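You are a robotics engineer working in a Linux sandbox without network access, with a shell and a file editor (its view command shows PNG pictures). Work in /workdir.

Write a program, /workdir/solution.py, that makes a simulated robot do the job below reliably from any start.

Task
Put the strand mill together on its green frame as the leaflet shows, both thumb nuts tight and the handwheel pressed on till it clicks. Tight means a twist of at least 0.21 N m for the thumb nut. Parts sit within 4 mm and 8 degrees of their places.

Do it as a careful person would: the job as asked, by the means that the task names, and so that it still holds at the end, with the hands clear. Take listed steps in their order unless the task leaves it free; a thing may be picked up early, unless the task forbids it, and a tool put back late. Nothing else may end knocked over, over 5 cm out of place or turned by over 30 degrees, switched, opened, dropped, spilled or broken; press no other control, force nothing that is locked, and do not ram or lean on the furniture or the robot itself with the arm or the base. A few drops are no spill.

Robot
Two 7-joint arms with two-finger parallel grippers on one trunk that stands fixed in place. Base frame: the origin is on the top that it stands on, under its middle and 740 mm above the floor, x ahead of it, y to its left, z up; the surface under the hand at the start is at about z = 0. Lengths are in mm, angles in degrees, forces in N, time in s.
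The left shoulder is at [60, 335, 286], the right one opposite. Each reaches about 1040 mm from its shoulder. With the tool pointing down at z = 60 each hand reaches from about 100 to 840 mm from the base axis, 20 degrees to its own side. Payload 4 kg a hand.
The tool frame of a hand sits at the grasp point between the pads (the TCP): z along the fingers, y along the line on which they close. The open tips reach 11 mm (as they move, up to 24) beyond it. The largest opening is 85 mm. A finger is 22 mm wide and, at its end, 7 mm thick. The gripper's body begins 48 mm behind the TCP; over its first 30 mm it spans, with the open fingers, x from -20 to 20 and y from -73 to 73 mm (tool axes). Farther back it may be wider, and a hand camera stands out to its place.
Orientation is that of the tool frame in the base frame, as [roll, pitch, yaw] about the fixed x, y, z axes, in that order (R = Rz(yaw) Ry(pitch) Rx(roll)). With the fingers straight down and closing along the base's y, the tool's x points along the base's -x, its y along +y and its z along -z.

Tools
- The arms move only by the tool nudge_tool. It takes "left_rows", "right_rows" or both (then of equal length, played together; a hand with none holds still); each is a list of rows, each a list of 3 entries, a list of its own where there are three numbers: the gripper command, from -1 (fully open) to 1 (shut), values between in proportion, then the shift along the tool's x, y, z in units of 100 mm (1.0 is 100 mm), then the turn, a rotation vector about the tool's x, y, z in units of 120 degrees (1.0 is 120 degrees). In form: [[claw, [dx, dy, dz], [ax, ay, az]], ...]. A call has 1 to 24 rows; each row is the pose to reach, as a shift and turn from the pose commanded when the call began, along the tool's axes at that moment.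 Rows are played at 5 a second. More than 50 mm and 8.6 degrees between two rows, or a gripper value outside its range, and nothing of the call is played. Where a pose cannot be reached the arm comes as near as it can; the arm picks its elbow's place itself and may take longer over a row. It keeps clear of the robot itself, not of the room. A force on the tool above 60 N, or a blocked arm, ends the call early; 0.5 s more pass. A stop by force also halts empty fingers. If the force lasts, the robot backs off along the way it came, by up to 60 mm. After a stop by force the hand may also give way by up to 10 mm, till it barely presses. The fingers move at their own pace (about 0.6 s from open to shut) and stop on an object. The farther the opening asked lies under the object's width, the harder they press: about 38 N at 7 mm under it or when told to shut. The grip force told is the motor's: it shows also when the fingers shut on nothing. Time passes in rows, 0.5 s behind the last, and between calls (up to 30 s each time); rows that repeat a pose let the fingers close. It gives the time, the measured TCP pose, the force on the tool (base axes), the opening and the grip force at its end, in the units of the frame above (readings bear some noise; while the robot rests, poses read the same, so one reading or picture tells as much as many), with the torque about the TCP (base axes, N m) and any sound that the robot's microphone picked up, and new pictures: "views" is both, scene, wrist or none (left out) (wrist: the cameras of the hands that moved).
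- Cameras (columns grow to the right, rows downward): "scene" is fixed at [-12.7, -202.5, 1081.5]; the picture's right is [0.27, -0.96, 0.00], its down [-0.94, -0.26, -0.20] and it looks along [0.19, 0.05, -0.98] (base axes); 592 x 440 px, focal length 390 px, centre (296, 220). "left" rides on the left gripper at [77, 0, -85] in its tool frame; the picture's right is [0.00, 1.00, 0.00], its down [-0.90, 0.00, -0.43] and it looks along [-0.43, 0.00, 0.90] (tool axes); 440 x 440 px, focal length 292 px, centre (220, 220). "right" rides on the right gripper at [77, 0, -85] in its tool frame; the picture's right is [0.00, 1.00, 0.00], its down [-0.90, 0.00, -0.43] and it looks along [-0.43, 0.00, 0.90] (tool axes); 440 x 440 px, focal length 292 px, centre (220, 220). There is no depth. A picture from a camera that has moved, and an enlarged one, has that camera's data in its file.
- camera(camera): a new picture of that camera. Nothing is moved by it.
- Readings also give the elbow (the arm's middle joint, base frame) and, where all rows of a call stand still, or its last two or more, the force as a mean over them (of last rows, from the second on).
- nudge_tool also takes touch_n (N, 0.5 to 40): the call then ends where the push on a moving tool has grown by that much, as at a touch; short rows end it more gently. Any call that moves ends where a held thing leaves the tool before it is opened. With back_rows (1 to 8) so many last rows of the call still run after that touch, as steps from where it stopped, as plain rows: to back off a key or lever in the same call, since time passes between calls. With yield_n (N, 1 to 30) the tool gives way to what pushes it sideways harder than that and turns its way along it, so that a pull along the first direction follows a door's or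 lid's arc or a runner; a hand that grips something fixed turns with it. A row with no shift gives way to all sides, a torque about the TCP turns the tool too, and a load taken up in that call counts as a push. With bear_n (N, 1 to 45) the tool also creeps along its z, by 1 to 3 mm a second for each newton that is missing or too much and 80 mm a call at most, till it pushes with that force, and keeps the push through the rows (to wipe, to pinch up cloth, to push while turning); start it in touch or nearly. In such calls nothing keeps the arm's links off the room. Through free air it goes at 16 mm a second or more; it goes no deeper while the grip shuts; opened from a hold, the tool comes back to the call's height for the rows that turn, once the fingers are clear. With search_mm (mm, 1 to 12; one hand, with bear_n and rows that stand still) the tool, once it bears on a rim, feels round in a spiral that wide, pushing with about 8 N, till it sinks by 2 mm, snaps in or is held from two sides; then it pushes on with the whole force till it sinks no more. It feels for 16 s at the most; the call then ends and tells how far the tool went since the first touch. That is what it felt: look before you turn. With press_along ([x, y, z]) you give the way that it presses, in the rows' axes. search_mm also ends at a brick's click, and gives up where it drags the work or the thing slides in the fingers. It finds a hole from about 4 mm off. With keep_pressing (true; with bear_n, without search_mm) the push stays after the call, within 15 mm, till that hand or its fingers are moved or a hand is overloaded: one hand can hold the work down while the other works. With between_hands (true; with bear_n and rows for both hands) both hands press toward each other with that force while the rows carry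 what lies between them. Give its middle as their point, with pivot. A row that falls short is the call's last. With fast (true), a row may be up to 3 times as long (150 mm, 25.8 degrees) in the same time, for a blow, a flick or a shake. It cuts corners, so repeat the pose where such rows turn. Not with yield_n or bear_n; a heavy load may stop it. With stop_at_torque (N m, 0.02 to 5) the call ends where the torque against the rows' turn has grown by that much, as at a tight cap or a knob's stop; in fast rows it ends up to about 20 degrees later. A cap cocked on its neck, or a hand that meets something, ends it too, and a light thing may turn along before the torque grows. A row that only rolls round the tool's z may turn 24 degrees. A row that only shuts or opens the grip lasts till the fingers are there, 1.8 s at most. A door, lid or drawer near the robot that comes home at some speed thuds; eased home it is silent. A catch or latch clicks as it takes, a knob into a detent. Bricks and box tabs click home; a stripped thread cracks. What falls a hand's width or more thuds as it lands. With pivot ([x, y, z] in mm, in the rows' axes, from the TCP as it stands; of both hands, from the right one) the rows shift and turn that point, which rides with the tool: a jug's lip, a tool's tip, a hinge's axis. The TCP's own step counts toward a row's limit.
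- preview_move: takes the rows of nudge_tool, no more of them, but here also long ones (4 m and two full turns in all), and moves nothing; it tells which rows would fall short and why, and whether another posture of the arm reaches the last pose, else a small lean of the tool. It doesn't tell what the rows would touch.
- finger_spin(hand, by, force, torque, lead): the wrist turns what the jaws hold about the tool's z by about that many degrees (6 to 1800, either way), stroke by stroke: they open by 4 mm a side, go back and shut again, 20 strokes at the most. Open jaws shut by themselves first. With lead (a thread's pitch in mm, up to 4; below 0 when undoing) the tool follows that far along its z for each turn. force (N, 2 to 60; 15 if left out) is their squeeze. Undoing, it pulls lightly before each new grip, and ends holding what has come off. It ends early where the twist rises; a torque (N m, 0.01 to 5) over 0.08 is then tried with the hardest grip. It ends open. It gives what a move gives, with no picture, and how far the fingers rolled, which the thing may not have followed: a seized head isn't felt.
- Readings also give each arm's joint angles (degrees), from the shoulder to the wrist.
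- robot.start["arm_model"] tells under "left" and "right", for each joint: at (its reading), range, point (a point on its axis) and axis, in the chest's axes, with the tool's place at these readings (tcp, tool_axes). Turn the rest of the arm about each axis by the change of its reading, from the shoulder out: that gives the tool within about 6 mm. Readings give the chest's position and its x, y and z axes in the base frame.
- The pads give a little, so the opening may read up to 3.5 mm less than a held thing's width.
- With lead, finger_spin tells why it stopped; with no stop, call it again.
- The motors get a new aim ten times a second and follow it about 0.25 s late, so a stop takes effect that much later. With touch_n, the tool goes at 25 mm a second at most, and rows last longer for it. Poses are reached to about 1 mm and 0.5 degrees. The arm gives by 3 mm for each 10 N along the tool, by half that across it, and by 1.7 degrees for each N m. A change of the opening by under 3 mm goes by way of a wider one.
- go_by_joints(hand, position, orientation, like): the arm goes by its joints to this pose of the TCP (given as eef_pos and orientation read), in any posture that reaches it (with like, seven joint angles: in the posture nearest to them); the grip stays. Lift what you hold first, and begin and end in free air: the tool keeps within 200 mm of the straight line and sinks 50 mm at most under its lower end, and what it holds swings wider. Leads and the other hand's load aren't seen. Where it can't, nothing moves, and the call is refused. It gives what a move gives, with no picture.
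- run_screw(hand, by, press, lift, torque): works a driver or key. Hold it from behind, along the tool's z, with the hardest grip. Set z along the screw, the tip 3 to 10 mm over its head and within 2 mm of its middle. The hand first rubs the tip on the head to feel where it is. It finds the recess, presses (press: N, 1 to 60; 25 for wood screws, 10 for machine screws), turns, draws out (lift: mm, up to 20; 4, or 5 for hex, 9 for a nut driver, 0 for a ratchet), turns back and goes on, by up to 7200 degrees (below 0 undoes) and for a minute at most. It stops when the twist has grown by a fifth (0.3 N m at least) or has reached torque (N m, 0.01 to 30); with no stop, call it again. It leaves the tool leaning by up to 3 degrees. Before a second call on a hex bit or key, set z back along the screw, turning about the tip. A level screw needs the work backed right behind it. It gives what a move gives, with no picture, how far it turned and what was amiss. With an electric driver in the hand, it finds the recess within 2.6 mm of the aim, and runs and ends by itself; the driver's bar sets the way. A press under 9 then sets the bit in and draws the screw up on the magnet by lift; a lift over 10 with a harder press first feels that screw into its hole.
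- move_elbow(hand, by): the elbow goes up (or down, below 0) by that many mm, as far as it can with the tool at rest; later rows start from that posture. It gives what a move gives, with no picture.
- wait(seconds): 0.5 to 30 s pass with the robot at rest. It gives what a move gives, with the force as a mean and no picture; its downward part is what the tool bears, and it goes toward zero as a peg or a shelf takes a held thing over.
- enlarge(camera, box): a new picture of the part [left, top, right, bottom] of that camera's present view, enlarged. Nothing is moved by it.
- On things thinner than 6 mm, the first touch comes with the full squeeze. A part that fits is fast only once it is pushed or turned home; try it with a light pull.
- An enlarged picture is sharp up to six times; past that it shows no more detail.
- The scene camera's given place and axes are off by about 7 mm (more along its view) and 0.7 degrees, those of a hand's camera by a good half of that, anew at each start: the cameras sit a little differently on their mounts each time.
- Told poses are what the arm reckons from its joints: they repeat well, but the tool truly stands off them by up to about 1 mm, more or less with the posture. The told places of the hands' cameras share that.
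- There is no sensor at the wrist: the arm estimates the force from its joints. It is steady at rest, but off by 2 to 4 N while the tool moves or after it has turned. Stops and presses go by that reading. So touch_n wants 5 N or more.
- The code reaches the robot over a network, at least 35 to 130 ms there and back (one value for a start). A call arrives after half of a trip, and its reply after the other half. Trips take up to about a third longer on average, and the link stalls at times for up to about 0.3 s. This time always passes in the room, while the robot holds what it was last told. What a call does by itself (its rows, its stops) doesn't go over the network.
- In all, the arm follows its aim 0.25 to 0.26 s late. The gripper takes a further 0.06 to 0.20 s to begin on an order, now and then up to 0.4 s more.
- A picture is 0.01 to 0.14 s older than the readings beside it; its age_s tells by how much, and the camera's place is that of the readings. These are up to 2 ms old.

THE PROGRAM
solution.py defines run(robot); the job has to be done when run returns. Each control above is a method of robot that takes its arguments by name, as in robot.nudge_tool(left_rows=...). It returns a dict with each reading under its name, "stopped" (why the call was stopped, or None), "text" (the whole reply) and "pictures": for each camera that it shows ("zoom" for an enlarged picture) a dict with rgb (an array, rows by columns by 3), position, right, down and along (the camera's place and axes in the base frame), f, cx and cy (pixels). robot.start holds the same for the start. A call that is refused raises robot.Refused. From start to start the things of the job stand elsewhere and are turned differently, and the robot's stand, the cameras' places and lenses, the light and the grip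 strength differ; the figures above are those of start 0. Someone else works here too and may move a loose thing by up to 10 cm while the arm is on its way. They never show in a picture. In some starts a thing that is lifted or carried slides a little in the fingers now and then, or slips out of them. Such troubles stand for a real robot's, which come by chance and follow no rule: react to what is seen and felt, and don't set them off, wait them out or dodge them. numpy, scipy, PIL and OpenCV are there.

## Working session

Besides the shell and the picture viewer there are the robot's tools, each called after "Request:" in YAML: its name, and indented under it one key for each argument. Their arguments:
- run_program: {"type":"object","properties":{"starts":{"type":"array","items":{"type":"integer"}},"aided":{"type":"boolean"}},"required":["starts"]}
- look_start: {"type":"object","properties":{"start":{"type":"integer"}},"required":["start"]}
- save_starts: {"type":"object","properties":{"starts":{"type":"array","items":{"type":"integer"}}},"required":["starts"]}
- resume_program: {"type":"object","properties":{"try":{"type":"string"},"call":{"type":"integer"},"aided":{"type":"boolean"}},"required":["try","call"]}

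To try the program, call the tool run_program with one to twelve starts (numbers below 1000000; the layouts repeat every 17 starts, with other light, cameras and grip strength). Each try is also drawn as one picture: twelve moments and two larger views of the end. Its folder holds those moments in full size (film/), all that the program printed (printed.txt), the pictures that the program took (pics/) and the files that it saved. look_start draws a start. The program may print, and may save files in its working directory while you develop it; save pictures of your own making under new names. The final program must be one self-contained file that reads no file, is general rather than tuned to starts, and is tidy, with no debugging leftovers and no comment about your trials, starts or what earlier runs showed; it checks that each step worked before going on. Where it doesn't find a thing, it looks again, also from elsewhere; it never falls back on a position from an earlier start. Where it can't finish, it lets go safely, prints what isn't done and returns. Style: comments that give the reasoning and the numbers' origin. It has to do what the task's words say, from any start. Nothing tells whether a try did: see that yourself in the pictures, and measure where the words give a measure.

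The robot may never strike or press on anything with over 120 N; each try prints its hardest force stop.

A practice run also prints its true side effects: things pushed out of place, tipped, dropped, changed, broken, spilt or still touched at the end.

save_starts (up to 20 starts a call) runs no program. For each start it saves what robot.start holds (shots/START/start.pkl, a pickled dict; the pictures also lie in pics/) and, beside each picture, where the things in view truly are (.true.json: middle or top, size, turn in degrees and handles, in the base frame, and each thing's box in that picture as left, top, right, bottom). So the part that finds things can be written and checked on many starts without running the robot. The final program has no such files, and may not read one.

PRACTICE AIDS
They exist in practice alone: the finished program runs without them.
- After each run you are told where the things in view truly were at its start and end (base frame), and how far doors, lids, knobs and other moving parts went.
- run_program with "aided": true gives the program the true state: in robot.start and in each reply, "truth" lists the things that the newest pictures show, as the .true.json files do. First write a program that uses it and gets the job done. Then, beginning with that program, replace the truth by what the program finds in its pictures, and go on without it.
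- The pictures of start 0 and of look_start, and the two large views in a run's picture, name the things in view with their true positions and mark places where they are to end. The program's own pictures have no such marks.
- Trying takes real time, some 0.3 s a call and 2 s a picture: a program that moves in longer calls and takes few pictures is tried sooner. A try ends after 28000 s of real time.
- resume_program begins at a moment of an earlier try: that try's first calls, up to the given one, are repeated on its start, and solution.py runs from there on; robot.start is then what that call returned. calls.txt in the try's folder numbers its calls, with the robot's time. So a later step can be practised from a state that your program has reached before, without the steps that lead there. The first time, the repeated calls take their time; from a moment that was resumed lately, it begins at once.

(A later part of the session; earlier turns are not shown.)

```bash
cd /workdir && cat src/40_arm.py
```

```text
# ---------------------------------------------------------------------------
# The arms.
# ---------------------------------------------------------------------------

class Trouble(Exception):
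    """A step did not go as planned; it may be tried again."""


def unless(stopped):
    """Go on, unless a move was stopped."""
    if stopped:
        raise Trouble(stopped)


FULL_OPENING = 85.0
PARKED = np.array([-60.0, 5, 0, 92, 0, 83, 0])      # hand 350 mm up, out to the arm's own side
LINK_RADIUS = 50.0
CAMERA = shift(77, 0, -85) @ turn(Z, 90) @ turn(X, -25.5)     # where a hand's camera is meant to sit, in tool axes
# The robot's mast: foot, neck, bracket and the pole that leans back by 10 degrees.
MAST = [rod((0, 0, 0), (0, 0, 50), 49.5), cuboid((-41, 41), (-36, 36), (48, 90)),
        cuboid((-145, 74), (-27, 27), (87, 110)), rod((-8, 0, 108), (-165, 0, 1000), 24)]


def tip_reach(width):
    """How far the fingertips reach beyond the TCP: they swing on 57 mm links, from 11 to 24 mm."""
    return np.sqrt(57.0 ** 2 - (width / 2 - 6) ** 2) - 32.9


@functools.lru_cache(None)
def hand_solids(width):
    """The gripper with its camera at this opening, in tool axes."""
    tip, inner = tip_reach(width), width / 2
    solids = [cuboid((-13, 13), (-22, 22), (-70, -47)), cuboid((-13, 13), (-44, 44), (-100, -62)),
              rod((0, 0, -97), (0, 0, -200), 41), cuboid((-59, -33), (-20, 20), (-123, -79)),
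              Solid((15, 18, 14), shift(85, 0, -99) @ turn(Y, -26)), cuboid((35, 85), (-45, 45), (-162, -112))]
    for side in (-1, 1):
        solids += [cuboid((-11, 11), (side * inner, side * (inner + 7.5)), (tip - 38, tip)),
                   cuboid((-8, 8), (side * (inner + 7), side * (inner + 13.5)), (tip - 38, tip - 5)),
                   cuboid((-19.5, 19.5), (side * 7, side * 20), (-88, -57))]
        knuckle, elbow = (0, side * (inner + 8), tip - 36), (0, side * (inner + 31), tip - 46)
        for a, b, half_x in (((0, side * 13, -77), knuckle, 17), (knuckle, elbow, 13), (elbow, (0, side * 65, tip - 92), 13)):
            a, b = np.array(a), np.array(b)
            solids.append(Solid((half_x, 7, np.linalg.norm(b - a) / 2 + 6), pose_of((a + b) / 2, axes_along(b - a, X))))
    return solids


@functools.lru_cache(None)
def hand_skin(width):
    """Points on the hand; close enough near the fingers that no 8 mm post slips between them."""
    return np.vstack([s.skin(8.0 if s.pose[2, 3] > -75 else 20.0) for s in hand_solids(width)])


def pointing_down(yaw):
    """Tool axes with the fingers straight down and the camera out towards this heading."""
    return axes_along(-Z, spin(Z, yaw) @ X)


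class Chain:
    """The kinematics of one arm, from the robot's own arm model wound back to zero readings."""

    def __init__(self, model, chest):
        pose, points, axes = chest, [], []
        for axis, point, reading in zip(model["axis"], np.array(model["point"]), model["at"]):
            axis = unit(np.array(axis))
            points.append(apply(pose, point))
            axes.append(pose[:3, :3] @ axis)
            pose = pose @ pose_of(point) @ turn(axis, -reading) @ pose_of(-point)
        self.points, self.axes = np.array(points), np.array(axes)
        self.tool = pose @ pose_of(model["tcp"], Rotation.from_matrix(np.transpose(model["tool_axes"])).as_matrix())
        self.low, self.high = np.transpose(model["range"])
        self.shoulder = np.r_[self.points[0, :2], self.points[1, 2]]

    def forward(self, joints):
        """For each row of joint angles: the joints' points and axes, and the tool's pose."""
        joints = np.atleast_2d(joints)
        poses, points, axes = np.tile(np.eye(4), (len(joints), 1, 1)), [], []
        for point, axis, angles in zip(self.points, self.axes, joints.T):
            points.append(poses[:, :3, :3] @ point + poses[:, :3, 3])
            axes.append(poses[:, :3, :3] @ axis)
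            poses[:, :3, :3] = poses[:, :3, :3] @ spin(axis, angles)
            poses[:, :3, 3] = points[-1] - poses[:, :3, :3] @ point
        return np.stack(points, 1), np.stack(axes, 1), poses @ self.tool

    def follow(self, joints, target):
        """The nearest postures that put the tool at the target, and which of them got there."""
        for _ in range(4):
            points, axes, tool = self.forward(joints)
            # 300 mm of shift weigh as much as a radian of turn.
            miss = np.hstack([(target[:3, 3] - tool[:, :3, 3]) / 300,
                              Rotation.from_matrix(target[:3, :3] @ tool[:, :3, :3].swapaxes(1, 2)).as_rotvec()])
            rates = np.concatenate([np.cross(axes, tool[:, None, :3, 3] - points) / 300, axes], 2)
            step = rates @ np.linalg.solve(rates.swapaxes(1, 2) @ rates + 1e-4 * np.eye(6), miss[..., None])
            joints = joints + np.degrees(step[..., 0])
        return joints, np.linalg.norm(miss, axis=1) < 1 / 300

    def spare(self, joints):
        """Degrees left to the nearer end of each joint."""
        return np.minimum(joints - self.low, self.high - joints)

    def postures(self, target):
        """Elbow-up postures for a tool pose, with the elbow swung to either side and the wrist either way over."""
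        upper, fore, hand = np.diff(np.r_[self.points[[1, 3, 5], 2], self.tool[2, 3]])
        wrist = target[:3, 3] - hand * target[:3, 2] - self.shoulder
        span = np.linalg.norm(wrist)
        if not 235 < span < upper + fore - 12:    # the elbow folds to 145 degrees, and is kept bent by 20
            return np.zeros((0, 7))
        axes = axes_along(wrist, Z)
        lift = np.degrees(np.arccos((upper ** 2 + span ** 2 - fore ** 2) / (2 * upper * span)))
        elbow = spin(Z, np.arange(-48, 49, 12)) @ spin(Y, lift) @ Z @ axes.T

        def bearings(v):
            return np.degrees(np.arctan2(v[:, 1], v[:, 0])), np.degrees(np.arccos(np.clip(v[:, 2], -1, 1)))

        q1, q2 = bearings(elbow)
        arm = spin(Z, q1) @ spin(Y, q2)
        q3, q4 = bearings(np.einsum("nij,ni->nj", arm, (wrist - upper * elbow) / fore))
        rest = (arm @ spin(Z, q3) @ spin(Y, q4)).swapaxes(1, 2) @ target[:3, :3] @ self.tool[:3, :3].T
        q5, q6 = bearings(rest[:, :, 2])
        joints = np.column_stack([q1, q2, q3, q4, q5, q6, bearings(rest[:, 2] * [-1, 1, 1])[0]])
        back = np.abs(q3) > 90      # an elbow behind the shoulder is reached by leaning back, not by turning round
        joints[back] = joints[back] * [1, -1, 1, 1, 1, 1, 1] + [180, 0, 180, 0, 0, 0, 0]
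        joints = np.vstack([joints, joints * [1, 1, 1, 1, 1, -1, 1] + [0, 0, 0, 0, 180, 0, 180]])
        joints, there = self.follow((joints * np.sign(self.axes.sum(1)) + 180) % 360 - 180, target)
        return joints[there & (self.spare(joints).min(1) > 2)]

    def links(self, joints):
        """Points along the middle of the arm, from half way up the upper arm to the hand's root."""
        shoulder, elbow, wrist, flange = self.forward(joints)[0][0, [1, 3, 5, 6]]
        return np.vstack([np.linspace((shoulder + elbow) / 2, elbow, 5), np.linspace(elbow, wrist, 8),
                          np.linspace(wrist, (wrist + 2 * flange) / 3, 4)])


class Arm:
    """One arm with its gripper and camera. Poses given to it are those of the tool in the base frame."""

    def __init__(self, robot, name, readings):
        self.robot, self.name, self.readings = robot, name, readings
        chest = pose_of(readings["chest position"], Rotation.from_matrix(np.transpose(readings["chest axes"])).as_matrix())
        self.chain = Chain(readings["arm_model"][name], chest)
        self.focal_length, self.picture_size = readings["pictures"][name]["f"], len(readings["pictures"][name]["rgb"])
        self.mount = np.eye(4)      # how the camera truly sits, against what is told
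        self.aim = self.pose        # rows count from the commanded pose, so that is kept track of
        self.hover = self.aim[:3, 3]    # where the last joint move ended, in free air
        self.heard = ""
        self.opening = FULL_OPENING
        self.held = None            # the part in the fingers ...
        self.hold = None            # ... its pose in tool axes ...
        self.pinch = None           # ... and the opening at which the fingers stopped on it

    def read(self, what):
        return np.array(self.readings[f"{self.name}_{what}"], float)

    @property
    def pose(self):
        return pose_of(self.read("eef_pos"), Rotation.from_euler("xyz", self.read("orientation"), degrees=True).as_matrix())

    @property
    def joints(self):
        return self.read("joint angles")

    @property
    def width(self):
        return float(self.read("grip_width"))

    def is_holding(self):
        return self.held is not None and self.width > 5

    def column(self):
        """The arm's fixed foot, up to over the shoulder."""
        return rod(self.chain.shoulder * [1, 1, 0], self.chain.shoulder + 50 * Z, 45)

    def solids(self, joints):
        """The whole arm in a posture: foot, three links and a drum round the hand."""
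        points, _, tool = self.chain.forward(joints)
        points = points[0, [1, 3, 5, 6]]
        links = [rod(a - 40 * unit(b - a), b + 40 * unit(b - a), LINK_RADIUS) for a, b in zip(points, points[1:])]
        return [self.column(), *links, rod((0, 0, 25), (0, 0, -170), 100).at(tool[0])]

    def call(self, control, **arguments):
        """Use one of the robot's controls, and note what it reads and hears. Gives the reply."""
        try:
            reply = getattr(self.robot, control)(**arguments)
        except self.robot.Refused as refusal:
            raise Trouble(f"{control} was refused: {refusal}") from None
        self.readings.update(reply)
        self.heard += str(reply.get("heard", ""))
        return reply

    def play(self, targets, **options):
        """One row for each target pose. Gives the robot's reply."""
        steps = [inverse(self.aim) @ target for target in targets]
        claw = 1 - 2 * self.opening / FULL_OPENING
        rows = [[claw, (step[:3, 3] / 100).tolist(), (rotvec(step) / 120).tolist()] for step in steps]
        reply = self.call("nudge_tool", **{f"{self.name}_rows": rows}, **options)
        self.settle(None if reply["stopped"] or "bear_n" in options else targets[-1])
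        return reply

    def settle(self, target):
        """Reckon the commanded pose, which is not told. Joints that stick leave the measured one up to 1 mm off it."""
        self.aim = self.pose if target is None or gap(self.pose, target)[0] > 1.6 else between(target, self.pose, 0.4)

    def slide(self, target, step=25.0, **options):
        """Go straight to the target by so many mm a row. Gives the reason if it stopped on the way."""
        distance, angle = gap(self.aim, target)
        count = int(np.ceil(max(distance / step, angle / 6, 1)))
        targets = [between(self.aim, target, (k + 1) / count) for k in range(count)]
        for first in range(0, count, 24):
            stopped = self.play(targets[first:first + 24], **options)["stopped"]
            if stopped:
                return stopped
        return None

    def swing(self, joints):
        """Go by the joints to this posture. Gives the reason if it stopped on the way."""
        target = self.chain.forward(joints)[2][0]
        order = {"hand": self.name, "position": target[:3, 3].tolist(), "like": joints.tolist(),
                 "orientation": Rotation.from_matrix(target[:3, :3]).as_euler("xyz", degrees=True).tolist()}
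        try:
            stopped = self.call("go_by_joints", **order)["stopped"]
        except Trouble:
            # No joint move starts with a joint at its end. Rows do, so they make the first third of the way.
            for tool in self.chain.forward(np.linspace(self.joints, joints, 10)[1:4])[2]:
                unless(self.slide(tool))
            stopped = self.call("go_by_joints", **order)["stopped"]
        self.settle(None if stopped else target)
        self.hover = self.aim[:3, 3]
        return stopped

    def push(self, along, force, rows=8, aside=(0, 0, 0), **options):
        """Creep along a direction till the tool presses with this force, and keep it up while shifting aside."""
        targets = [pose_of(step) @ self.aim for step in np.linspace((0, 0, 0), aside, rows)]
        self.play(targets, bear_n=force, press_along=(along @ self.aim[:3, :3]).tolist(), **options)

    def withdraw(self):
        """Go back up to where the hand came down from."""
        if self.hover[2] > self.aim[2, 3] + 2:
            self.slide(pose_of(self.hover, self.aim[:3, :3]), 10)

    def has_clicked(self):
        """Whether the handwheel's catch has been heard to snap in, and not to pop out since."""
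        return max(self.heard.rfind("snap"), self.heard.rfind("click")) > self.heard.rfind("pop")

    def twirl(self, angle, torque):
        """Turn a nut between the fingers, which end open. Tells whether it took this torque."""
        limit = {"torque": torque} if torque else {}
        reply = self.call("finger_spin", hand=self.name, by=angle, lead=float(np.sign(angle)) * THREAD_PITCH, **limit)
        self.settle(None)
        self.opening = self.width
        return "torque asked" in (reply["stopped"] or "")

    def open_to(self, width):
        self.opening = float(np.clip(width, 0, FULL_OPENING))
        self.play([self.aim] * 2)

    def look(self, point=None, size=None):
        """A picture by the hand's camera; enlarged to so many mm round a point if one is given."""
        side = self.picture_size
        half = side / 2
        if point is not None:
            local = apply(inverse(self.pose @ CAMERA @ self.mount), point)
            scale = self.focal_length / max(local[2], 30)
            half = np.clip(scale * size / 2, side / 12, half)       # sharp up to six times
        if half < side / 2:
            middle = np.clip(side / 2 + scale * local[:2], half, side - half)
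            reply = self.call("enlarge", camera=self.name, box=[int(round(v)) for v in (*(middle - half), *(middle + half))])
        else:
            reply = self.call("camera", camera=self.name)
        # The camera's place is taken from the tool's, so that what is seen and what is commanded share one error.
        fingers = [s.at(self.pose) for s in hand_solids(round(self.width)) if s.pose[2, 3] > -85]
        return View(reply["pictures"]["zoom" if half < side / 2 else self.name], self.pose @ CAMERA, self.mount, fingers)

    def eyeing(self, point, distance, yaw, lean):
        """The tool pose that has the camera look at a point from this heading, leaning so far from upright."""
        out = spin(Z, yaw) @ X
        along = spin(np.cross(Z, out), lean) @ -Z
        right = pointing_down(yaw)[:, 1]
        return pose_of(point - distance * along, axes_along(along, right)) @ inverse(CAMERA)
```

```bash
cd /workdir && cat src/50_bench.py
```

```text
# ---------------------------------------------------------------------------
# The bench: what stands where, and how the arms get about in it.
# ---------------------------------------------------------------------------

BLOCK_BOARD, ROLLER_BOARD = (190, 200), (200, 220)
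TRAVEL_MARGIN = 14.0    # mm kept from everything in joint moves, whose path is known less well
BEHIND_MAST = cuboid((-400, -80), (-200, 200), (0, 1000))   # kept out of: an arm would have to swing through the mast
# Camera stations as (x, y, lean): the table in front, then from a slant the strip by the mast.
STATIONS = {"left": [(300, 450, 0), (300, 130, 0), (70, 160, 24)], "right": [(300, -400, 0), (300, -110, 0), (70, -160, 24)]}
MORE_STATIONS = {"left": [(430, 330, -12), (100, 540, 24), (200, 200, 20), (420, 60, -12)],
                 "right": [(430, -300, -12), (180, 0, 25), (100, -520, 24), (250, 150, -10)]}


def sway(a, b):
    """How far apart two postures are, in degrees of the shoulder; the wrist's joints move the hand less."""
    return np.abs((a - b) * [1, 1, 1, 1, 0.6, 0.6, 0.3]).max()


def shortest_way(postures, is_clear):
    """The shortest chain of clear moves from the first posture to the second, by way of any of the others; or None."""
    queue, done = [(0.0, [0])], set()
    while queue:
        _, path = heapq.heappop(queue)
        if path[-1] in done or len(path) > 1 and not is_clear(postures[path[-2]], postures[path[-1]]):
            continue
        if path[-1] == 1:
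            return [postures[i] for i in path[1:]]
        done.add(path[-1])
        for j in set(range(len(postures))) - done:
            length = np.linalg.norm(np.diff([postures[i] for i in (*path, j, 1)], axis=0), axis=1).sum()
            heapq.heappush(queue, (length + 10 * len({*path, j, 1}), path + [j]))
    return None


def grope(ends, vias, limits, is_clear):
    """Postures that link two ends through a tight place: trees of short moves grow from both at random till they meet."""
    random, trees = np.random.default_rng(0), [[[end]] for end in ends]
    for _ in range(1500):
        trees.reverse()
        aim = np.clip(random.normal(random.choice(ends + vias), 25), *limits)
        path = min(trees[0], key=lambda path: sway(path[-1], aim))
        new = path[-1] + (aim - path[-1]) * min(1, 12 / sway(path[-1], aim))
        if is_clear(new, path[-1]):
            trees[0].append(path + [new])
            other = min(trees[1], key=lambda path: sway(path[-1], new))
            if is_clear(other[-1], new):
                return path[1:] + [new] + other[1:]
    return []


class Part:
    """One loose or fitted part. Its pose is None while it is lost."""

    def __init__(self, kind):
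        self.kind, self.pose, self.fitted = kind, None, False
        self.trail = None   # the point near which it was lost
        self.misses = 0     # how often it was lost, or looked for in vain
        self.tried = []     # (arm, tool pose) of the carries that were begun but not finished

    def lose(self, near):
        self.pose, self.fitted, self.trail = None, False, near
        self.misses += 1

    @property
    def centre(self):
        return apply(self.pose, self.kind.middle)

    def solids(self):
        return self.kind.shape.at(self.pose)


class Bench:
    def __init__(self, robot):
        readings = dict(robot.start)
        self.arms = [Arm(robot, name, readings) for name in ("left", "right")]
        self.parts = [Part(kind) for kind in KINDS for _ in range(kind.count)]
        self.frame = None
        self.boards, self.cradles, self.clutter = [], [], []
        self.bare = None    # mm of bare wood round each cell of the map
        # Till the leaflet is seen, the whole back of the table counts as taken up to its height.
        self.backdrop = [cuboid((430, 900), (-1500, 1500), (0, 270))]

    def other(self, arm):
        return self.arms[arm is self.arms[0]]

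    def lying(self, without=None):
        held = [arm.held for arm in self.arms]
        return [part for part in self.parts if part.pose is not None and part is not without and part not in held]

    def mill(self, without=None):
        """The solids of the frame and of all parts that are not in a hand."""
        frame = [] if self.frame is None else FRAME.at(self.frame)
        return frame + [solid for part in self.lying(without) for solid in part.solids()]

    def obstacles(self, arm, without=None, more=()):
        """All that an arm must keep off, each grown by how well its place is known."""
        other = self.other(arm)
        robot = [BEHIND_MAST] + [s.grown(2) for s in MAST] + [s.grown(10) for s in (arm.column(), *other.solids(PARKED))]
        things = [cuboid((-500, 1000), (-1500, 1500), (-200, 0)), *self.mill(without), *more]
        return Obstacles(robot + [s.grown(1.5) for s in things] + [s.grown(2) for s in self.boards + self.cradles] +
                         [s.grown(8) for s in self.backdrop + self.clutter])

    # -- getting about ------------------------------------------------------

    def clearance(self, arm, joints, obstacles):
        tool = arm.chain.forward(joints)[2][0]
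        points = hand_skin(round(arm.width))
        if arm.held:
            points = np.vstack([points, apply(arm.hold, arm.held.kind.skin)])
        return min(obstacles.clearance(apply(tool, points)), self.link_clearance(arm, joints, obstacles))

    @staticmethod
    def link_clearance(arm, joints, obstacles):
        return obstacles.clearance(arm.chain.links(joints), 2 * LINK_RADIUS) - LINK_RADIUS

    def route(self, arm, goal):
        """Postures that lead to the goal in straight joint moves clear of everything, or None."""
        obstacles, chain, ends = self.obstacles(arm), arm.chain, [arm.joints, goal]
        rooms = [self.clearance(arm, end, obstacles) - 1 for end in ends]

        def is_clear(a, b):
            # An end may be closer to things than the margin; the way must then draw off from there.
            return all(self.clearance(arm, joints, obstacles)
                       > min(TRAVEL_MARGIN, *[room + 0.8 * sway(joints, end) for room, end in zip(rooms, ends)])
                       for joints in np.linspace(a, b, int(sway(a, b) / 2.5) + 3))

        # Mostly it is enough to rise at either end, and to pass through a posture high over the table.
        vias = [np.array([q1, 10, 0, 82, 0, 88, end[6]]) for q1 in (-50, -15, 20, 55) for end in ends]
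        for end, height in itertools.product(ends, (70, 140, 210)):
            joints, there = chain.follow(end[None], shift(z=height) @ chain.forward(end)[2][0])
            vias += list(joints[there & (chain.spare(joints).min(1) > 2)])
        return (shortest_way(ends + vias, is_clear)
                or shortest_way(ends + grope(ends, vias, (chain.low + 5, chain.high - 5), is_clear), is_clear))

    def travel(self, arm, goal):
        """Bring an arm to a posture, with the other one parked."""
        if goal is not PARKED:
            self.park(self.other(arm))
        way = self.route(arm, goal)
        if way is None:
            raise Trouble(f"the {arm.name} arm has no clear way")
        while way:
            # The robot takes a joint move only if the tool stays near the straight line; so halve long ones.
            tools = arm.chain.forward(np.linspace(arm.joints, way[0], 9))[2][:, :3, 3]
            if (np.linalg.norm(tools - np.linspace(tools[0], tools[-1], 9), axis=1).max() > 120
                    or tools[:, 2].min() < tools[[0, -1], 2].min() - 30):
                way.insert(0, (arm.joints + way[0]) / 2)
                continue
            stopped = arm.swing(way.pop(0))
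            if stopped:
                raise Trouble(stopped)

    def park(self, arm):
        if gap(arm.pose, arm.chain.forward(PARKED)[2][0])[0] > 10:
            self.travel(arm, PARKED)

    def park_both(self):
        for arm in self.arms:
            self.park(arm)

    def posture_for(self, arm, poses, obstacles):
        """The easiest posture for the first of these poses from which straight moves lead through the rest.

        Gives (strain, joints), or None. Straight moves fall short at a joint's end and go astray
        where the wrist or the elbow is stretched out, so these count as strain.
        """
        chain = arm.chain
        joints = chain.postures(poses[-1])
        strain = np.zeros(len(joints))
        way = [poses[-1]]
        for a, b in zip(poses[::-1], poses[-2::-1]):
            count = int(gap(a, b)[0] / 60) + 1
            way += [between(a, b, (k + 1) / count) for k in range(count)]
        for pose in way:
            if not len(joints):
                return None
            joints, there = chain.follow(joints, pose)
            spare = chain.spare(joints)
            strain = np.maximum(strain, np.maximum(0, [15, 15, 15, 8, 25, 15, 30] - spare).sum(1)
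                                + np.maximum(0, [45, 15] - np.abs(joints[:, [3, 5]])).sum(1))
            keep = there & (spare > [5, 5, 5, 2, 8, 4, 8]).all(1) & (joints[:, 3] > 20)
            joints, strain = joints[keep], strain[keep]
        if not len(joints):
            return None
        elbows = chain.forward(joints)[0][:, 3, 2]
        strain += (elbows.max() - elbows) / 10 + np.maximum(0, np.abs(joints[:, 4]) - 90) / 6
        for k in np.argsort(strain + np.abs(joints - arm.joints).max(1) / 40):
            if min(self.link_clearance(arm, q, obstacles) for q in (joints[k], chain.follow(joints[[k]], poses[-1])[0][0])) > 0:
                return strain[k], joints[k]
        return None

    def view_from(self, arm, poses):
        """Bring the open hand to the first of these poses that it can take. Tells whether it did."""
        obstacles = self.obstacles(arm)
        if arm.opening < FULL_OPENING:
            arm.open_to(FULL_OPENING)
        for pose in poses:
            posture = self.posture_for(arm, [pose], obstacles)
            if posture and obstacles.clearance(apply(pose, hand_skin(round(arm.width)))) > TRAVEL_MARGIN:
                try:
                    self.travel(arm, posture[1])
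                    return True
                except Trouble as trouble:
                    print(f"looking from elsewhere: {trouble}")
        return False

    # -- finding things -----------------------------------------------------

    def overview(self, arm, station):
        """A wide picture from 560 mm over a station, or None if the arm cannot go there."""
        x, y, lean = station
        if not self.view_from(arm, [arm.eyeing(np.array([x, y, 0.0]), 560, yaw, lean) for yaw in (0, -30, 30)]):
            return None
        return self.wide_view(arm)

    def wide_view(self, arm):
        view = arm.look()
        view.covers += MAST + arm.solids(arm.joints)[:2] + self.other(arm).solids(PARKED)
        return view

    def survey(self):
        """Find the frame, the leaflet and the boards, true up the cameras, then find the parts."""
        for arm in self.arms:
            arm.slide(shift(z=max(0, 380 - arm.aim[2, 3])) @ arm.aim)
        self.park_both()
        views = []
        for stations in (STATIONS, MORE_STATIONS):
            views += [(arm, self.overview(arm, station)) for arm in self.arms for station in stations[arm.name]]
            views = [(arm, view) for arm, view in views if view]
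            self.frame = Map([view for _, view in views], BOARD_TOP).find_frame()
            if self.frame is not None:
                break
        else:
            raise Trouble("the green frame was not found")
        leaflet = Map([view for _, view in views], 0).find_leaflet(self.frame)
        if leaflet is not None:
            # A tent card, 420 wide, 193 deep and 265 high; the wall is right behind it.
            self.backdrop = [Solid((45, 214, 141), leaflet @ turn(Y, 20) @ shift(45, 0, 141)),
                             cuboid((96, 193), (-214, 214), (0, 265)).at(leaflet),
                             cuboid((leaflet[0, 3] + 193, 1200), (-1500, 1500), (0, 1500))]
        self.calibrate()
        for arm, view in views:
            view.pose = view.told @ arm.mount
        views = [view for _, view in views]
        table = Map(views, BOARD_TOP)
        self.boards = [Solid((*np.divide(size, 2) + 1, BOARD_TOP - 0.5), table.find_board(size, self.frame[:3, 3] + aside * Y))
                       for size, aside in ((BLOCK_BOARD, 250), (ROLLER_BOARD, -250))]
        self.find_parts()
        self.note_cradles()
        self.note_clutter(Map(views, 0))

    def calibrate(self):
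        """Each hand looks at the frame from all sides, steeply and at a slant; a wrong mount shows as a disagreement."""
        middle, frames = self.frame[:3, 3] + 45 * Z, []
        for arm in self.arms[::-1]:
            out, views = heading(middle - arm.chain.shoulder), []
            for yaw, lean in ((-140, 35), (-90, -10), (-40, 45), (0, 5), (40, 45), (90, -10), (140, 35)):
                if self.view_from(arm, [arm.eyeing(middle, 320, out + share * yaw, 25 + slant * (lean - 25))
                                        for share in (1, 0.7) for slant in (1, 0.6, 0, -0.6)]):
                    views.append(arm.look(middle, 270))
            frame, arm.mount = fit_mount(self.frame, views)
            frames += [frame] * (len(views) > 2)
            trace("mount", arm.name, arm.mount, frame, [share_seen(FRAME, fit(FRAME, frame, [view], 1, (1, 1, 1, .1, .1, .1)), view) for view in views])
        if not frames:
            raise Trouble("no hand gets a close view of the frame")
        mean = between(frames[0], frames[-1], 0.5)
        self.frame = pose_of(mean[:3, 3] * [1, 1, 0], axes_along(Z, mean[:3, 0]))

    def lost(self):
        return [part for part in self.parts if part.pose is None]

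    def handiest(self, point):
        """Both arms, first the one that suits a point better. An arm works most freely 430 mm from its shoulder."""
        return sorted(self.arms, key=lambda arm: abs(np.linalg.norm((point - arm.chain.shoulder)[:2]) - 430))

    def find_parts(self):
        """Look where parts were lost, then from station after station, till none is missing."""
        trails = [part.trail for part in self.lost() if part.trail is not None]
        visits = [(self.handiest(trail)[0], (*trail[:2], lean)) for lean in (0, 20) for trail in trails]
        visits += [(arm, station) for stations in (STATIONS, MORE_STATIONS) for arm in self.arms for station in stations[arm.name]]
        for arm, station in visits:
            if self.lost() and (view := self.overview(arm, station)):
                self.search(arm, view)
        for part in self.lost():
            part.misses += 1

    def search(self, arm, view):
        """Enlarge each patch of the view that is neither table nor a known thing, and name it if it is a part."""
        classes = colour_classes(view)
        rows, columns = np.indices(view.rgb.shape[:2])
        ground = view.on_plane(np.dstack([columns, rows]), BOARD_TOP)
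        table = np.zeros(rows.shape, np.uint8)
        wood = cv2.findNonZero(cv2.erode(classes["wood"].astype(np.uint8), np.ones((7, 7))))
        if wood is None:
            return
        cv2.fillConvexPoly(table, cv2.convexHull(wood), 1)
        # Parts are laid out within an arm's length of the frame; steeper than 40 degrees, they show well.
        open_ = (table > 0) & ~(classes["wood"] | classes["green"]) & ~silhouette(view, view.covers + self.backdrop[:2], 3)
        open_ &= ~silhouette(view, [solid for solid in FRAME.at(self.frame) if solid.is_round], 1)
        tried = []
        while self.lost():
            mask = open_ & ~silhouette(view, [solid for part in self.lying() for solid in part.solids()], 4)
            mask = cv2.morphologyEx(mask.astype(np.uint8), cv2.MORPH_CLOSE, np.ones((3, 3)))
            count, labels = cv2.connectedComponents(cv2.morphologyEx(mask, cv2.MORPH_OPEN, np.ones((3, 3))))
            for label in range(1, count):
                centre, sides, _ = cv2.minAreaRect(ground[labels == label][:, :2].astype(np.float32))
                point, length = np.array([*centre, BOARD_TOP]), max(sides)
                kinds = [kind for kind in KINDS if any(part.kind is kind for part in self.lost())
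                         and kind.radius * 0.9 < length < 2 * kind.radius + 70 and min(sides) > 11
                         and coloured(classes, kind.colours)[labels == label].mean() > 0.35]
                if (not kinds or any(np.linalg.norm(point - old) < 6 for old in tried)
                        or angle_between(view.eye - point, Z) > 38 or np.linalg.norm(point - self.frame[:3, 3]) > 560):
                    continue
                tried.append(point)
                size = max(length, 2 * max(kind.radius for kind in kinds)) + 45
                close = arm.look(point, size)
                close.covers = view.covers
                misses = max(part.misses for part in self.lost() if part.kind in kinds)
                found = identify(close, point, 0.8 * BOARD_TOP, kinds, max(20, length / 3), self.mill(), misses)
                trace("search", point, sides, [k.name for k in kinds], found and (found[0].name, found[1]), view=close, found=found)
                if found and all(np.linalg.norm(part.centre - apply(found[1], found[0].middle)) > 14 for part in self.lying()):
                    next(part for part in self.lost() if part.kind is found[0]).pose = found[0].tidied(found[1])
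                    break
            else:
                return

    def review(self, arm, view):
        """Check in a wide view that the loose parts still lie where they did, and look for any that do not."""
        classes, hidden = colour_classes(view), silhouette(view, view.covers, 3)
        for part in self.lying():
            if not part.fitted and view.shows(apply(part.pose, part.kind.skin), self.mill(part)).mean() > 0.7:
                inside = silhouette(view, part.solids()) & ~hidden
                if inside.any() and (classes["wood"] | classes["green"])[inside].mean() > 0.7:
                    trace("gone", part.kind.name, part.pose, view=view, found=(part.kind, part.pose))
                    part.lose(part.centre)
        self.search(arm, view)

    def close_ups(self, part, count):
        """Bring a camera near a part so many times, from sides at least 25 degrees apart. Yields the arm each time.

        For a part that has just been fitted, the place from which the hand has risen serves first.
        """
        centre, used = part.centre, []
        for arm in sorted(self.handiest(centre), key=lambda arm: np.linalg.norm(arm.pose[:3, 3] - centre) > 200):
            if part.fitted and np.linalg.norm(arm.pose[:3, 3] - centre) < 200:
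                arm.open_to(FULL_OPENING)
                used.append((arm.pose @ CAMERA)[:3, 2])
                yield arm
            out = heading(centre - arm.chain.shoulder)
            poses = [arm.eyeing(centre, distance + 2 * part.kind.radius, out + yaw, lean) for distance in (190, 260, 340)
                     for yaw in (0, -45, 45, -90, 90, 135, -135) for lean in (20, -10, 5, 32, -22)]
            while len(used) < count and self.view_from(
                    arm, [pose for pose in poses if all(angle_between((pose @ CAMERA)[:3, 2], old) > 25 for old in used)]):
                used.append((arm.pose @ CAMERA)[:3, 2])
                yield arm

    def inspect(self, part):
        """Measure a loose part closely, in two views if it can be made out in as many."""
        kind, centre, finds = part.kind, part.centre, []
        for count, arm in enumerate(self.close_ups(part, 4)):
            if count == 0:
                self.review(arm, self.wide_view(arm))
                if part.pose is None or np.linalg.norm(part.centre - centre) > 20:
                    raise Trouble(f"the {kind.name} no longer lies where it did")
            view, others = arm.look(centre, 2 * kind.radius + 50), self.mill(part)
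            found = identify(view, centre, apply(part.pose, kind.skin)[:, 2].min(), [kind], 20, others, part.misses)
            trace("inspect", kind.name, part.pose, found and found[1], view=view, found=found, others=others)
            finds += [(found[1], view)] if found else []
            if len(finds) == 2:
                break
        if not finds:
            part.lose(centre)
            raise Trouble(f"the {kind.name} cannot be made out where it lay")
        if gap(kind.nearest_twin(finds[-1][0], finds[0][0]), finds[0][0])[1] > 15:
            # The views disagree on how it lies; the way that both bear out best is taken.
            ways = [[(fit(kind.shape, pose, [view], 2.5, (3, 3, 3, 1, 1, 1), others=others), view) for _, view in finds]
                    for pose, _ in finds]
            finds = max(ways, key=lambda way: sum(np.subtract(*agreement(kind.shape, *find, others)) for find in way))
        part.pose = kind.tidied(triangulate(kind, *zip(*finds)))
        # The height is known better than it can be seen where the part rests on the table or on a board.
        lowest = apply(part.pose, kind.skin)[:, 2].min()
        for level in (0, BOARD_TOP):
            if abs(lowest - level) < 3:
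                part.pose = shift(z=level - lowest) @ part.pose
        trace("inspected", part.pose, lowest)

    def note_cradles(self):
        """The rollers and the wheel come in low wooden cradles, which hardly show against the board."""
        for part in self.lying():
            under = pose_of(part.pose[:3, 3] * [1, 1, 0], axes_along(Z, np.cross(part.pose[:3, 1], Z)))
            if part.kind in (SILVER, WHITE):
                self.cradles += [cuboid((-13, 13), (y - 7, y + 7), (0, 34)).at(under) for y in (-70, 70)]
            elif part.kind is WHEEL:
                self.cradles.append(cuboid((-23, 23), (-15, 15), (0, 21)).at(under))

    def note_clutter(self, table):
        """Box in whatever else stands on the table, and note where the wood is bare."""
        wood = (table.share["wood"] > 0.5).astype(np.uint8)
        top = np.zeros_like(wood)
        labels = cv2.connectedComponents(cv2.erode(wood, np.ones((7, 7))))[1]
        largest = labels == np.bincount(labels[labels > 0]).argmax()
        cv2.fillConvexPoly(top, cv2.convexHull(cv2.findNonZero(largest.astype(np.uint8))), 1)
        foreign = sum(table.share[name] for name in ("red", "brass", "black", "pale")) > 0.7
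        count, labels = cv2.connectedComponents((foreign & (top > 0)).astype(np.uint8))
        known = Obstacles(self.mill() + self.backdrop[:2] + MAST + [arm.column() for arm in self.arms])
        for label in range(1, count):
            cells = Map.GRID[labels == label]
            if len(cells) > 50 and min(known.clearance(cells[::3] + height * Z) for height in (10, 35)) > 5:
                centre, sides, yaw = cv2.minAreaRect(cells[:, :2].astype(np.float32))
                # Coloured things here are low; a large white one is another leaflet.
                tall = len(cells) > 500 and (table.share["pale"] + table.share["black"])[labels == label].mean() > 0.5
                self.clutter.append(Solid((sides[0] / 2, sides[1] / 2, 270 if tall else 50), pose_of((*centre, 0), spin(Z, yaw))))
                trace("clutter", centre, sides, tall)
        self.bare = cv2.distanceTransform(top, cv2.DIST_L2, 3) * Map.CELL
```

```bash
cd /workdir && cat src/60_grips.py
```

```text
# ---------------------------------------------------------------------------
# Choosing grips. One grip has to suit both where a part lies and where it goes.
# ---------------------------------------------------------------------------

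Grip = collections.namedtuple("Grip", "cost tool width")            # tool: its pose in the part's axes
Plan = collections.namedtuple("Plan", "arm part grip opening way")  # way: the part's poses on the way in
MAX_LEAN = 61.0     # beyond it the back of the hand comes down to the table
HOVER = 100.0       # mm over a grip, where joint moves begin and end
RELEASE_GAP = 4.0   # mm by which each pad draws back to let go
PULL = 60.0         # mm by which a part is drawn along the table: enough to make room for the open fingers


@functools.lru_cache(None)
def grips_of(kind):
    """Every pinch, with the camera to either side, from every 5 degrees round it and to every depth.

    A leaning hand reaches a low part only with the corners of its 22 mm pads, so each shallow grip also comes shifted aside.
    """
    reaches = [(side * (11 - max(bite, 3)), bite) for bite in kind.bites for side in ((0, -1, 1) if 0 < bite < 6 else (0,))]
    grips, (best_point, _, best_width) = [], kind.pinches[0]
    for (point, closing, width), side, angle in itertools.product(kind.pinches, (1, -1), range(0, 360, 5)):
        z = spin(closing, angle) @ axes_along(closing, np.eye(3)[np.abs(closing).argmin()])[:, 0]
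        pinch = pose_of(point, np.column_stack([np.cross(side * closing, z), side * closing, z]))
        for aside, bite in reaches:
            # Shallow grips hold less, and a part held off its middle, by its ends or by corners swivels more easily.
            cost = ((kind.bites[0] - bite) / 3 + np.linalg.norm(np.subtract(point, best_point)) / 6
                    + (width > best_width + 20) + abs(aside) / 6)
            grips.append(Grip(cost, pinch @ shift(aside, 0, bite - tip_reach(width)), width))
    return grips


def lean_of(tool):
    return np.degrees(np.arccos(np.clip(-tool[..., 2, 2], -1, 1)))


def backed_off(tool, by):
    """The tool raised by so much, as steeply as can be without moving along the line on which it closes."""
    return pose_of(by * axes_along(tool[:3, 1], Z)[:, 0]) @ tool


def sweep(poses, step):
    """Poses at most a step apart along straight moves through these."""
    counts = [int(gap(a, b)[0] / step) + 1 for a, b in zip(poses, poses[1:])]
    return [between(a, b, k / count) for a, b, count in zip(poses, poses[1:], counts) for k in range(count)] + poses[-1:]


def hand_fits(obstacles, tools, width, room=0):
    return all(obstacles.clearance(apply(tool, hand_skin(round(width))), room + 1.0) > room for tool in tools)


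class Planner:
    """Plans the carrying of one part, among the other things as they now stand."""

    def __init__(self, bench, part):
        self.bench, self.part, self.kind = bench, part, part.kind
        self.around = {arm: bench.obstacles(arm, without=part) for arm in bench.arms}
        self.grips = grips_of(self.kind)
        self.tools = np.array([grip.tool for grip in self.grips])
        corners = np.array(list(itertools.product((-11, 11), (-0.5, 0.5), [1])))
        self.tips = np.vstack([apply(grip.tool, corners * [1, grip.width, tip_reach(grip.width)]) for grip in self.grips])
        self.known = {}

    def taking(self, arm, tool, width):
        """(cost, opening) for coming down on a part with the tool at this pose, or None."""
        way = sweep([tool, backed_off(tool, HOVER)], 12)
        if hand_fits(self.around[arm], way, width):
            # The wider the fingers come down, the less it matters if the part is a little off.
            for cost, spare in enumerate((9.0, 6.0, 3.5)):
                opening = min(width + 2 * spare, FULL_OPENING)
                if hand_fits(self.around[arm], way, opening):
                    posture = self.bench.posture_for(arm, [way[-1], tool], self.around[arm])
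                    room = self.around[arm].clearance(apply(way[-1], hand_skin(round(opening))))
                    return posture and (cost + posture[0] / 8 + (30 - room) / 15 + self.distrust(arm, tool), opening)
        return None

    def leaving(self, arm, tools, width):
        """The cost of taking the tool in through these poses and opening it there, or None."""
        room = 3 * (self.kind is WHEEL)     # it is pushed on farther, by the roller's end play
        if not all(hand_fits(self.around[arm], tools[-1:], width + 2 * spare, room) for spare in (0, RELEASE_GAP)):
            return None
        posture = (hand_fits(self.around[arm], sweep(tools[::-1], 12), width + 2 * RELEASE_GAP)
                   and self.bench.posture_for(arm, tools, self.around[arm]))
        return (posture[0] / 8 + self.distrust(arm, tools[-1]),) if posture else None

    def distrust(self, arm, tool):
        """A cost for repeating what has ended in a setback with this part."""
        return sum((1 + (arm is other)) * np.less(gap(tool, pose), (30, 18)).all() for other, pose in self.part.tried)

    def recall(self, check, *arguments):
        """A check's result, worked out only once for the same arguments."""
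        key = check.__name__, *[(np.round(a, 2) + 0.0).tobytes() if np.ndim(a) else a for a in arguments]
            self.known[key] = check(*arguments)

    def leans(self, pose):
        """How far the tool leans in each grip of the part at this pose; endless where a fingertip has no room."""
        room = self.around[self.bench.arms[0]].room(apply(pose, self.tips), 1.0).reshape(len(self.grips), -1).min(1)
        return np.where(room > 0, lean_of(pose @ self.tools), np.inf)

    def carry(self, pose, ways, lean):
        """The best plan to take the part from this pose and bring it in by one of the ways, or None."""
        first, last = self.recall(self.leans, pose), np.array([self.recall(self.leans, way[-1]) for _, way in ways])
        costs = np.add.outer([cost for cost, _ in ways], [grip.cost for grip in self.grips]) + first / 15 + last / 8
        options = np.argwhere((first < MAX_LEAN) & (last < lean + 0.5))
        best, best_cost, takes = None, np.inf, {}
        for (w, g), arm in itertools.product(options[np.argsort(costs[tuple(options.T)])], self.bench.arms):
            cost, grip, way = costs[w, g], self.grips[g], ways[w][1]
            if cost >= best_cost:
                break
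            if (g, arm) not in takes:
                takes[g, arm] = self.recall(self.taking, arm, pose @ grip.tool, grip.width)
            if (take := takes[g, arm]) and cost + take[0] < best_cost:
                leave = self.recall(self.leaving, arm, [step @ grip.tool for step in way], grip.width)
                if leave and cost + take[0] + leave[0] < best_cost:
                    best, best_cost = Plan(arm, self.part, grip, take[1], way), cost + take[0] + leave[0]
        return best

    def free_spots(self):
        """Points on the table or a board with room for the part and the hand, well apart, the best first."""
        bench, radius = self.bench, self.kind.radius
        spots = Map.GRID[::4, ::4][bench.bare[::4, ::4] > radius + 60]
        # A spot is either wholly on a board or clear of it.
        flat = Obstacles([Solid(board.half + [0, 0, 500], board.pose) for board in bench.boards]).distances(spots).min(0)
        spots = (spots + np.outer(flat < 0, BOARD_TOP * Z))[np.abs(flat) > radius + 6]
        # The mill is kept clear with the room that the wheel and its hand need on the right.
        busy = [cuboid((-65, 65), (-150, 105), (0, 130)).at(bench.frame), *bench.mill(self.part), *bench.cradles,
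                *[s.grown(45) for s in MAST + [arm.column() for arm in bench.arms] + bench.backdrop + bench.clutter]]
        room = Obstacles(busy).distances(spots + 10 * Z).min(0) - radius
        stretch = sum(np.maximum(0, np.abs(np.linalg.norm((spots - arm.chain.shoulder)[:, :2], axis=1) - 460) - 180)
                      for arm in bench.arms)
        chosen = []
        for k in np.argsort(stretch / 8 + np.linalg.norm(spots - bench.frame[:3, 3], axis=1) / 20 - np.minimum(room, 40)):
            if room[k] > 15 and all(np.linalg.norm(spots[k] - spot) > 70 for spot in chosen):
                chosen.append(spots[k])
        return chosen[:8]

    def ways_down(self, spot, rest):
        """The ways to set the part down on a spot in this rest, turned every 30 degrees."""
        kind = self.kind
        height = -((kind.skin - kind.middle) @ rest[2]).min()
        twins = kind.twins if kind.axis is None else [turn(kind.axis, roll) for roll in range(0, 360, 30)]
        # Twins that differ only by a turn about the upright are among those turns already.
        twins = {tuple(np.round(rest[2] @ twin[:3, :3], 2)): twin for twin in twins}.values()
        poses = [pose_of(spot + height * Z - axes @ kind.middle, axes) @ twin
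                 for axes in spin(Z, np.arange(0, 360, 30)) @ rest for twin in twins]
        return [(0, [shift(z=HOVER) @ pose, pose]) for pose in poses]

    def way_aside(self, arm):
        """A way to set the part down just as this arm now holds it, or None."""
        grip = inverse(arm.hold)
        for spot in self.free_spots():
            ways = [way for rest in self.kind.flat_rests() for _, way in self.ways_down(spot, rest)]
            for way in sorted(ways, key=lambda way: lean_of(way[-1] @ grip)):
                tools = [step @ grip for step in way]
                if lean_of(tools[-1]) < MAX_LEAN and not self.distrust(arm, tools[-1]) and self.leaving(arm, tools, arm.pinch):
                    self.part.tried.append((arm, tools[-1]))
                    return way
        return None

    def set_downs(self, pose, spot, rest):
        """Plans to take the part from this pose to a rest on a spot, each turned another way, the best first."""
        ways = self.ways_down(spot, rest)
        while ways and (plan := self.carry(pose, ways, MAX_LEAN)):
            yield plan
            ways = [(cost, way) for cost, way in ways if gap(self.kind.nearest_twin(way[-1], plan.way[-1]), plan.way[-1])[1] > 1]

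    def leads_on(self, pose, spot, seat):
        """Whether the part gets from this pose to its seat, if need be by tipping it over on the spot first."""
        kind, left = self.kind, self.kind.tip_over(pose, seat.place)
        nearer = [rest for rest in kind.flat_rests() if kind.tip_over(rest, seat.place) < left - 20]
        return (self.carry(pose, seat.ways(self.bench.frame), seat.lean) is not None
                or any(self.leads_on(plan.way[-1], spot, seat) for rest in nearer for plan in self.set_downs(pose, spot, rest)))

    def stopover(self, seat):
        """A plan to set the part down, lying as nearly right as can be, where it gets on to its seat; or None."""
        rests = sorted(self.kind.flat_rests(), key=lambda rest: self.kind.tip_over(rest, seat.place))
        first = None
        for rest, spot in itertools.product(rests, self.free_spots()):
            for plan in self.set_downs(self.part.pose, spot, rest):
                if self.leads_on(plan.way[-1], spot, seat):
                    return plan
                first = first or plan
        return first


    def way_out(self):
        """(arm, tool poses) to draw the part out of a tight place with the shut fingers pressed on its top; or None."""
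        skin, around = apply(self.part.pose, self.kind.skin), self.around[self.bench.arms[0]]

        def headroom(point):
            return around.room(point + np.outer([20, 50, 100], Z), 100).sum()

        top = skin[skin[:, 2] > skin[:, 2].max() - 2]
        middle, brink = top.mean(0), max(top, key=headroom)
        # It must get no nearer to anything on the way, apart from what it lies on.
        pulls = [pull for pull in PULL * spin(Z, np.arange(0, 360, 15)) @ X
                 if around.clearance(np.vstack(np.linspace(skin, skin + pull, 12)) + 4 * Z) > around.clearance(skin + 4 * Z, 0) - 0.5]
        pulls = sorted(pulls, key=lambda pull: -headroom(middle + pull))[:5]
        for lean, point, side, roll in itertools.product(range(0, 61, 10), (middle, brink + 2.5 * unit(middle - brink)),
                                                         range(0, 360, 20), range(0, 360, 30)):
            axes = spin(Z, side) @ spin(Y, lean) @ pointing_down(roll)
            hand = hand_skin(0) @ axes.T
            tool = pose_of(point - hand[hand[:, 2] < hand[:, 2].min() + 0.5].mean(0), axes)
            for pull, arm in itertools.product(pulls * hand_fits(around, [tool], 0), self.bench.arms):
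                tools = [tool @ shift(z=-HOVER), tool, pose_of(pull) @ tool, pose_of(pull) @ tool @ shift(z=-HOVER)]
                if (hand_fits(self.around[arm], tools + sweep(tools, 12), 0) and not self.distrust(arm, tool)
                        and self.bench.posture_for(arm, tools, self.around[arm])):
                    self.part.tried.append((arm, tool))
                    return arm, tools
        return None
```

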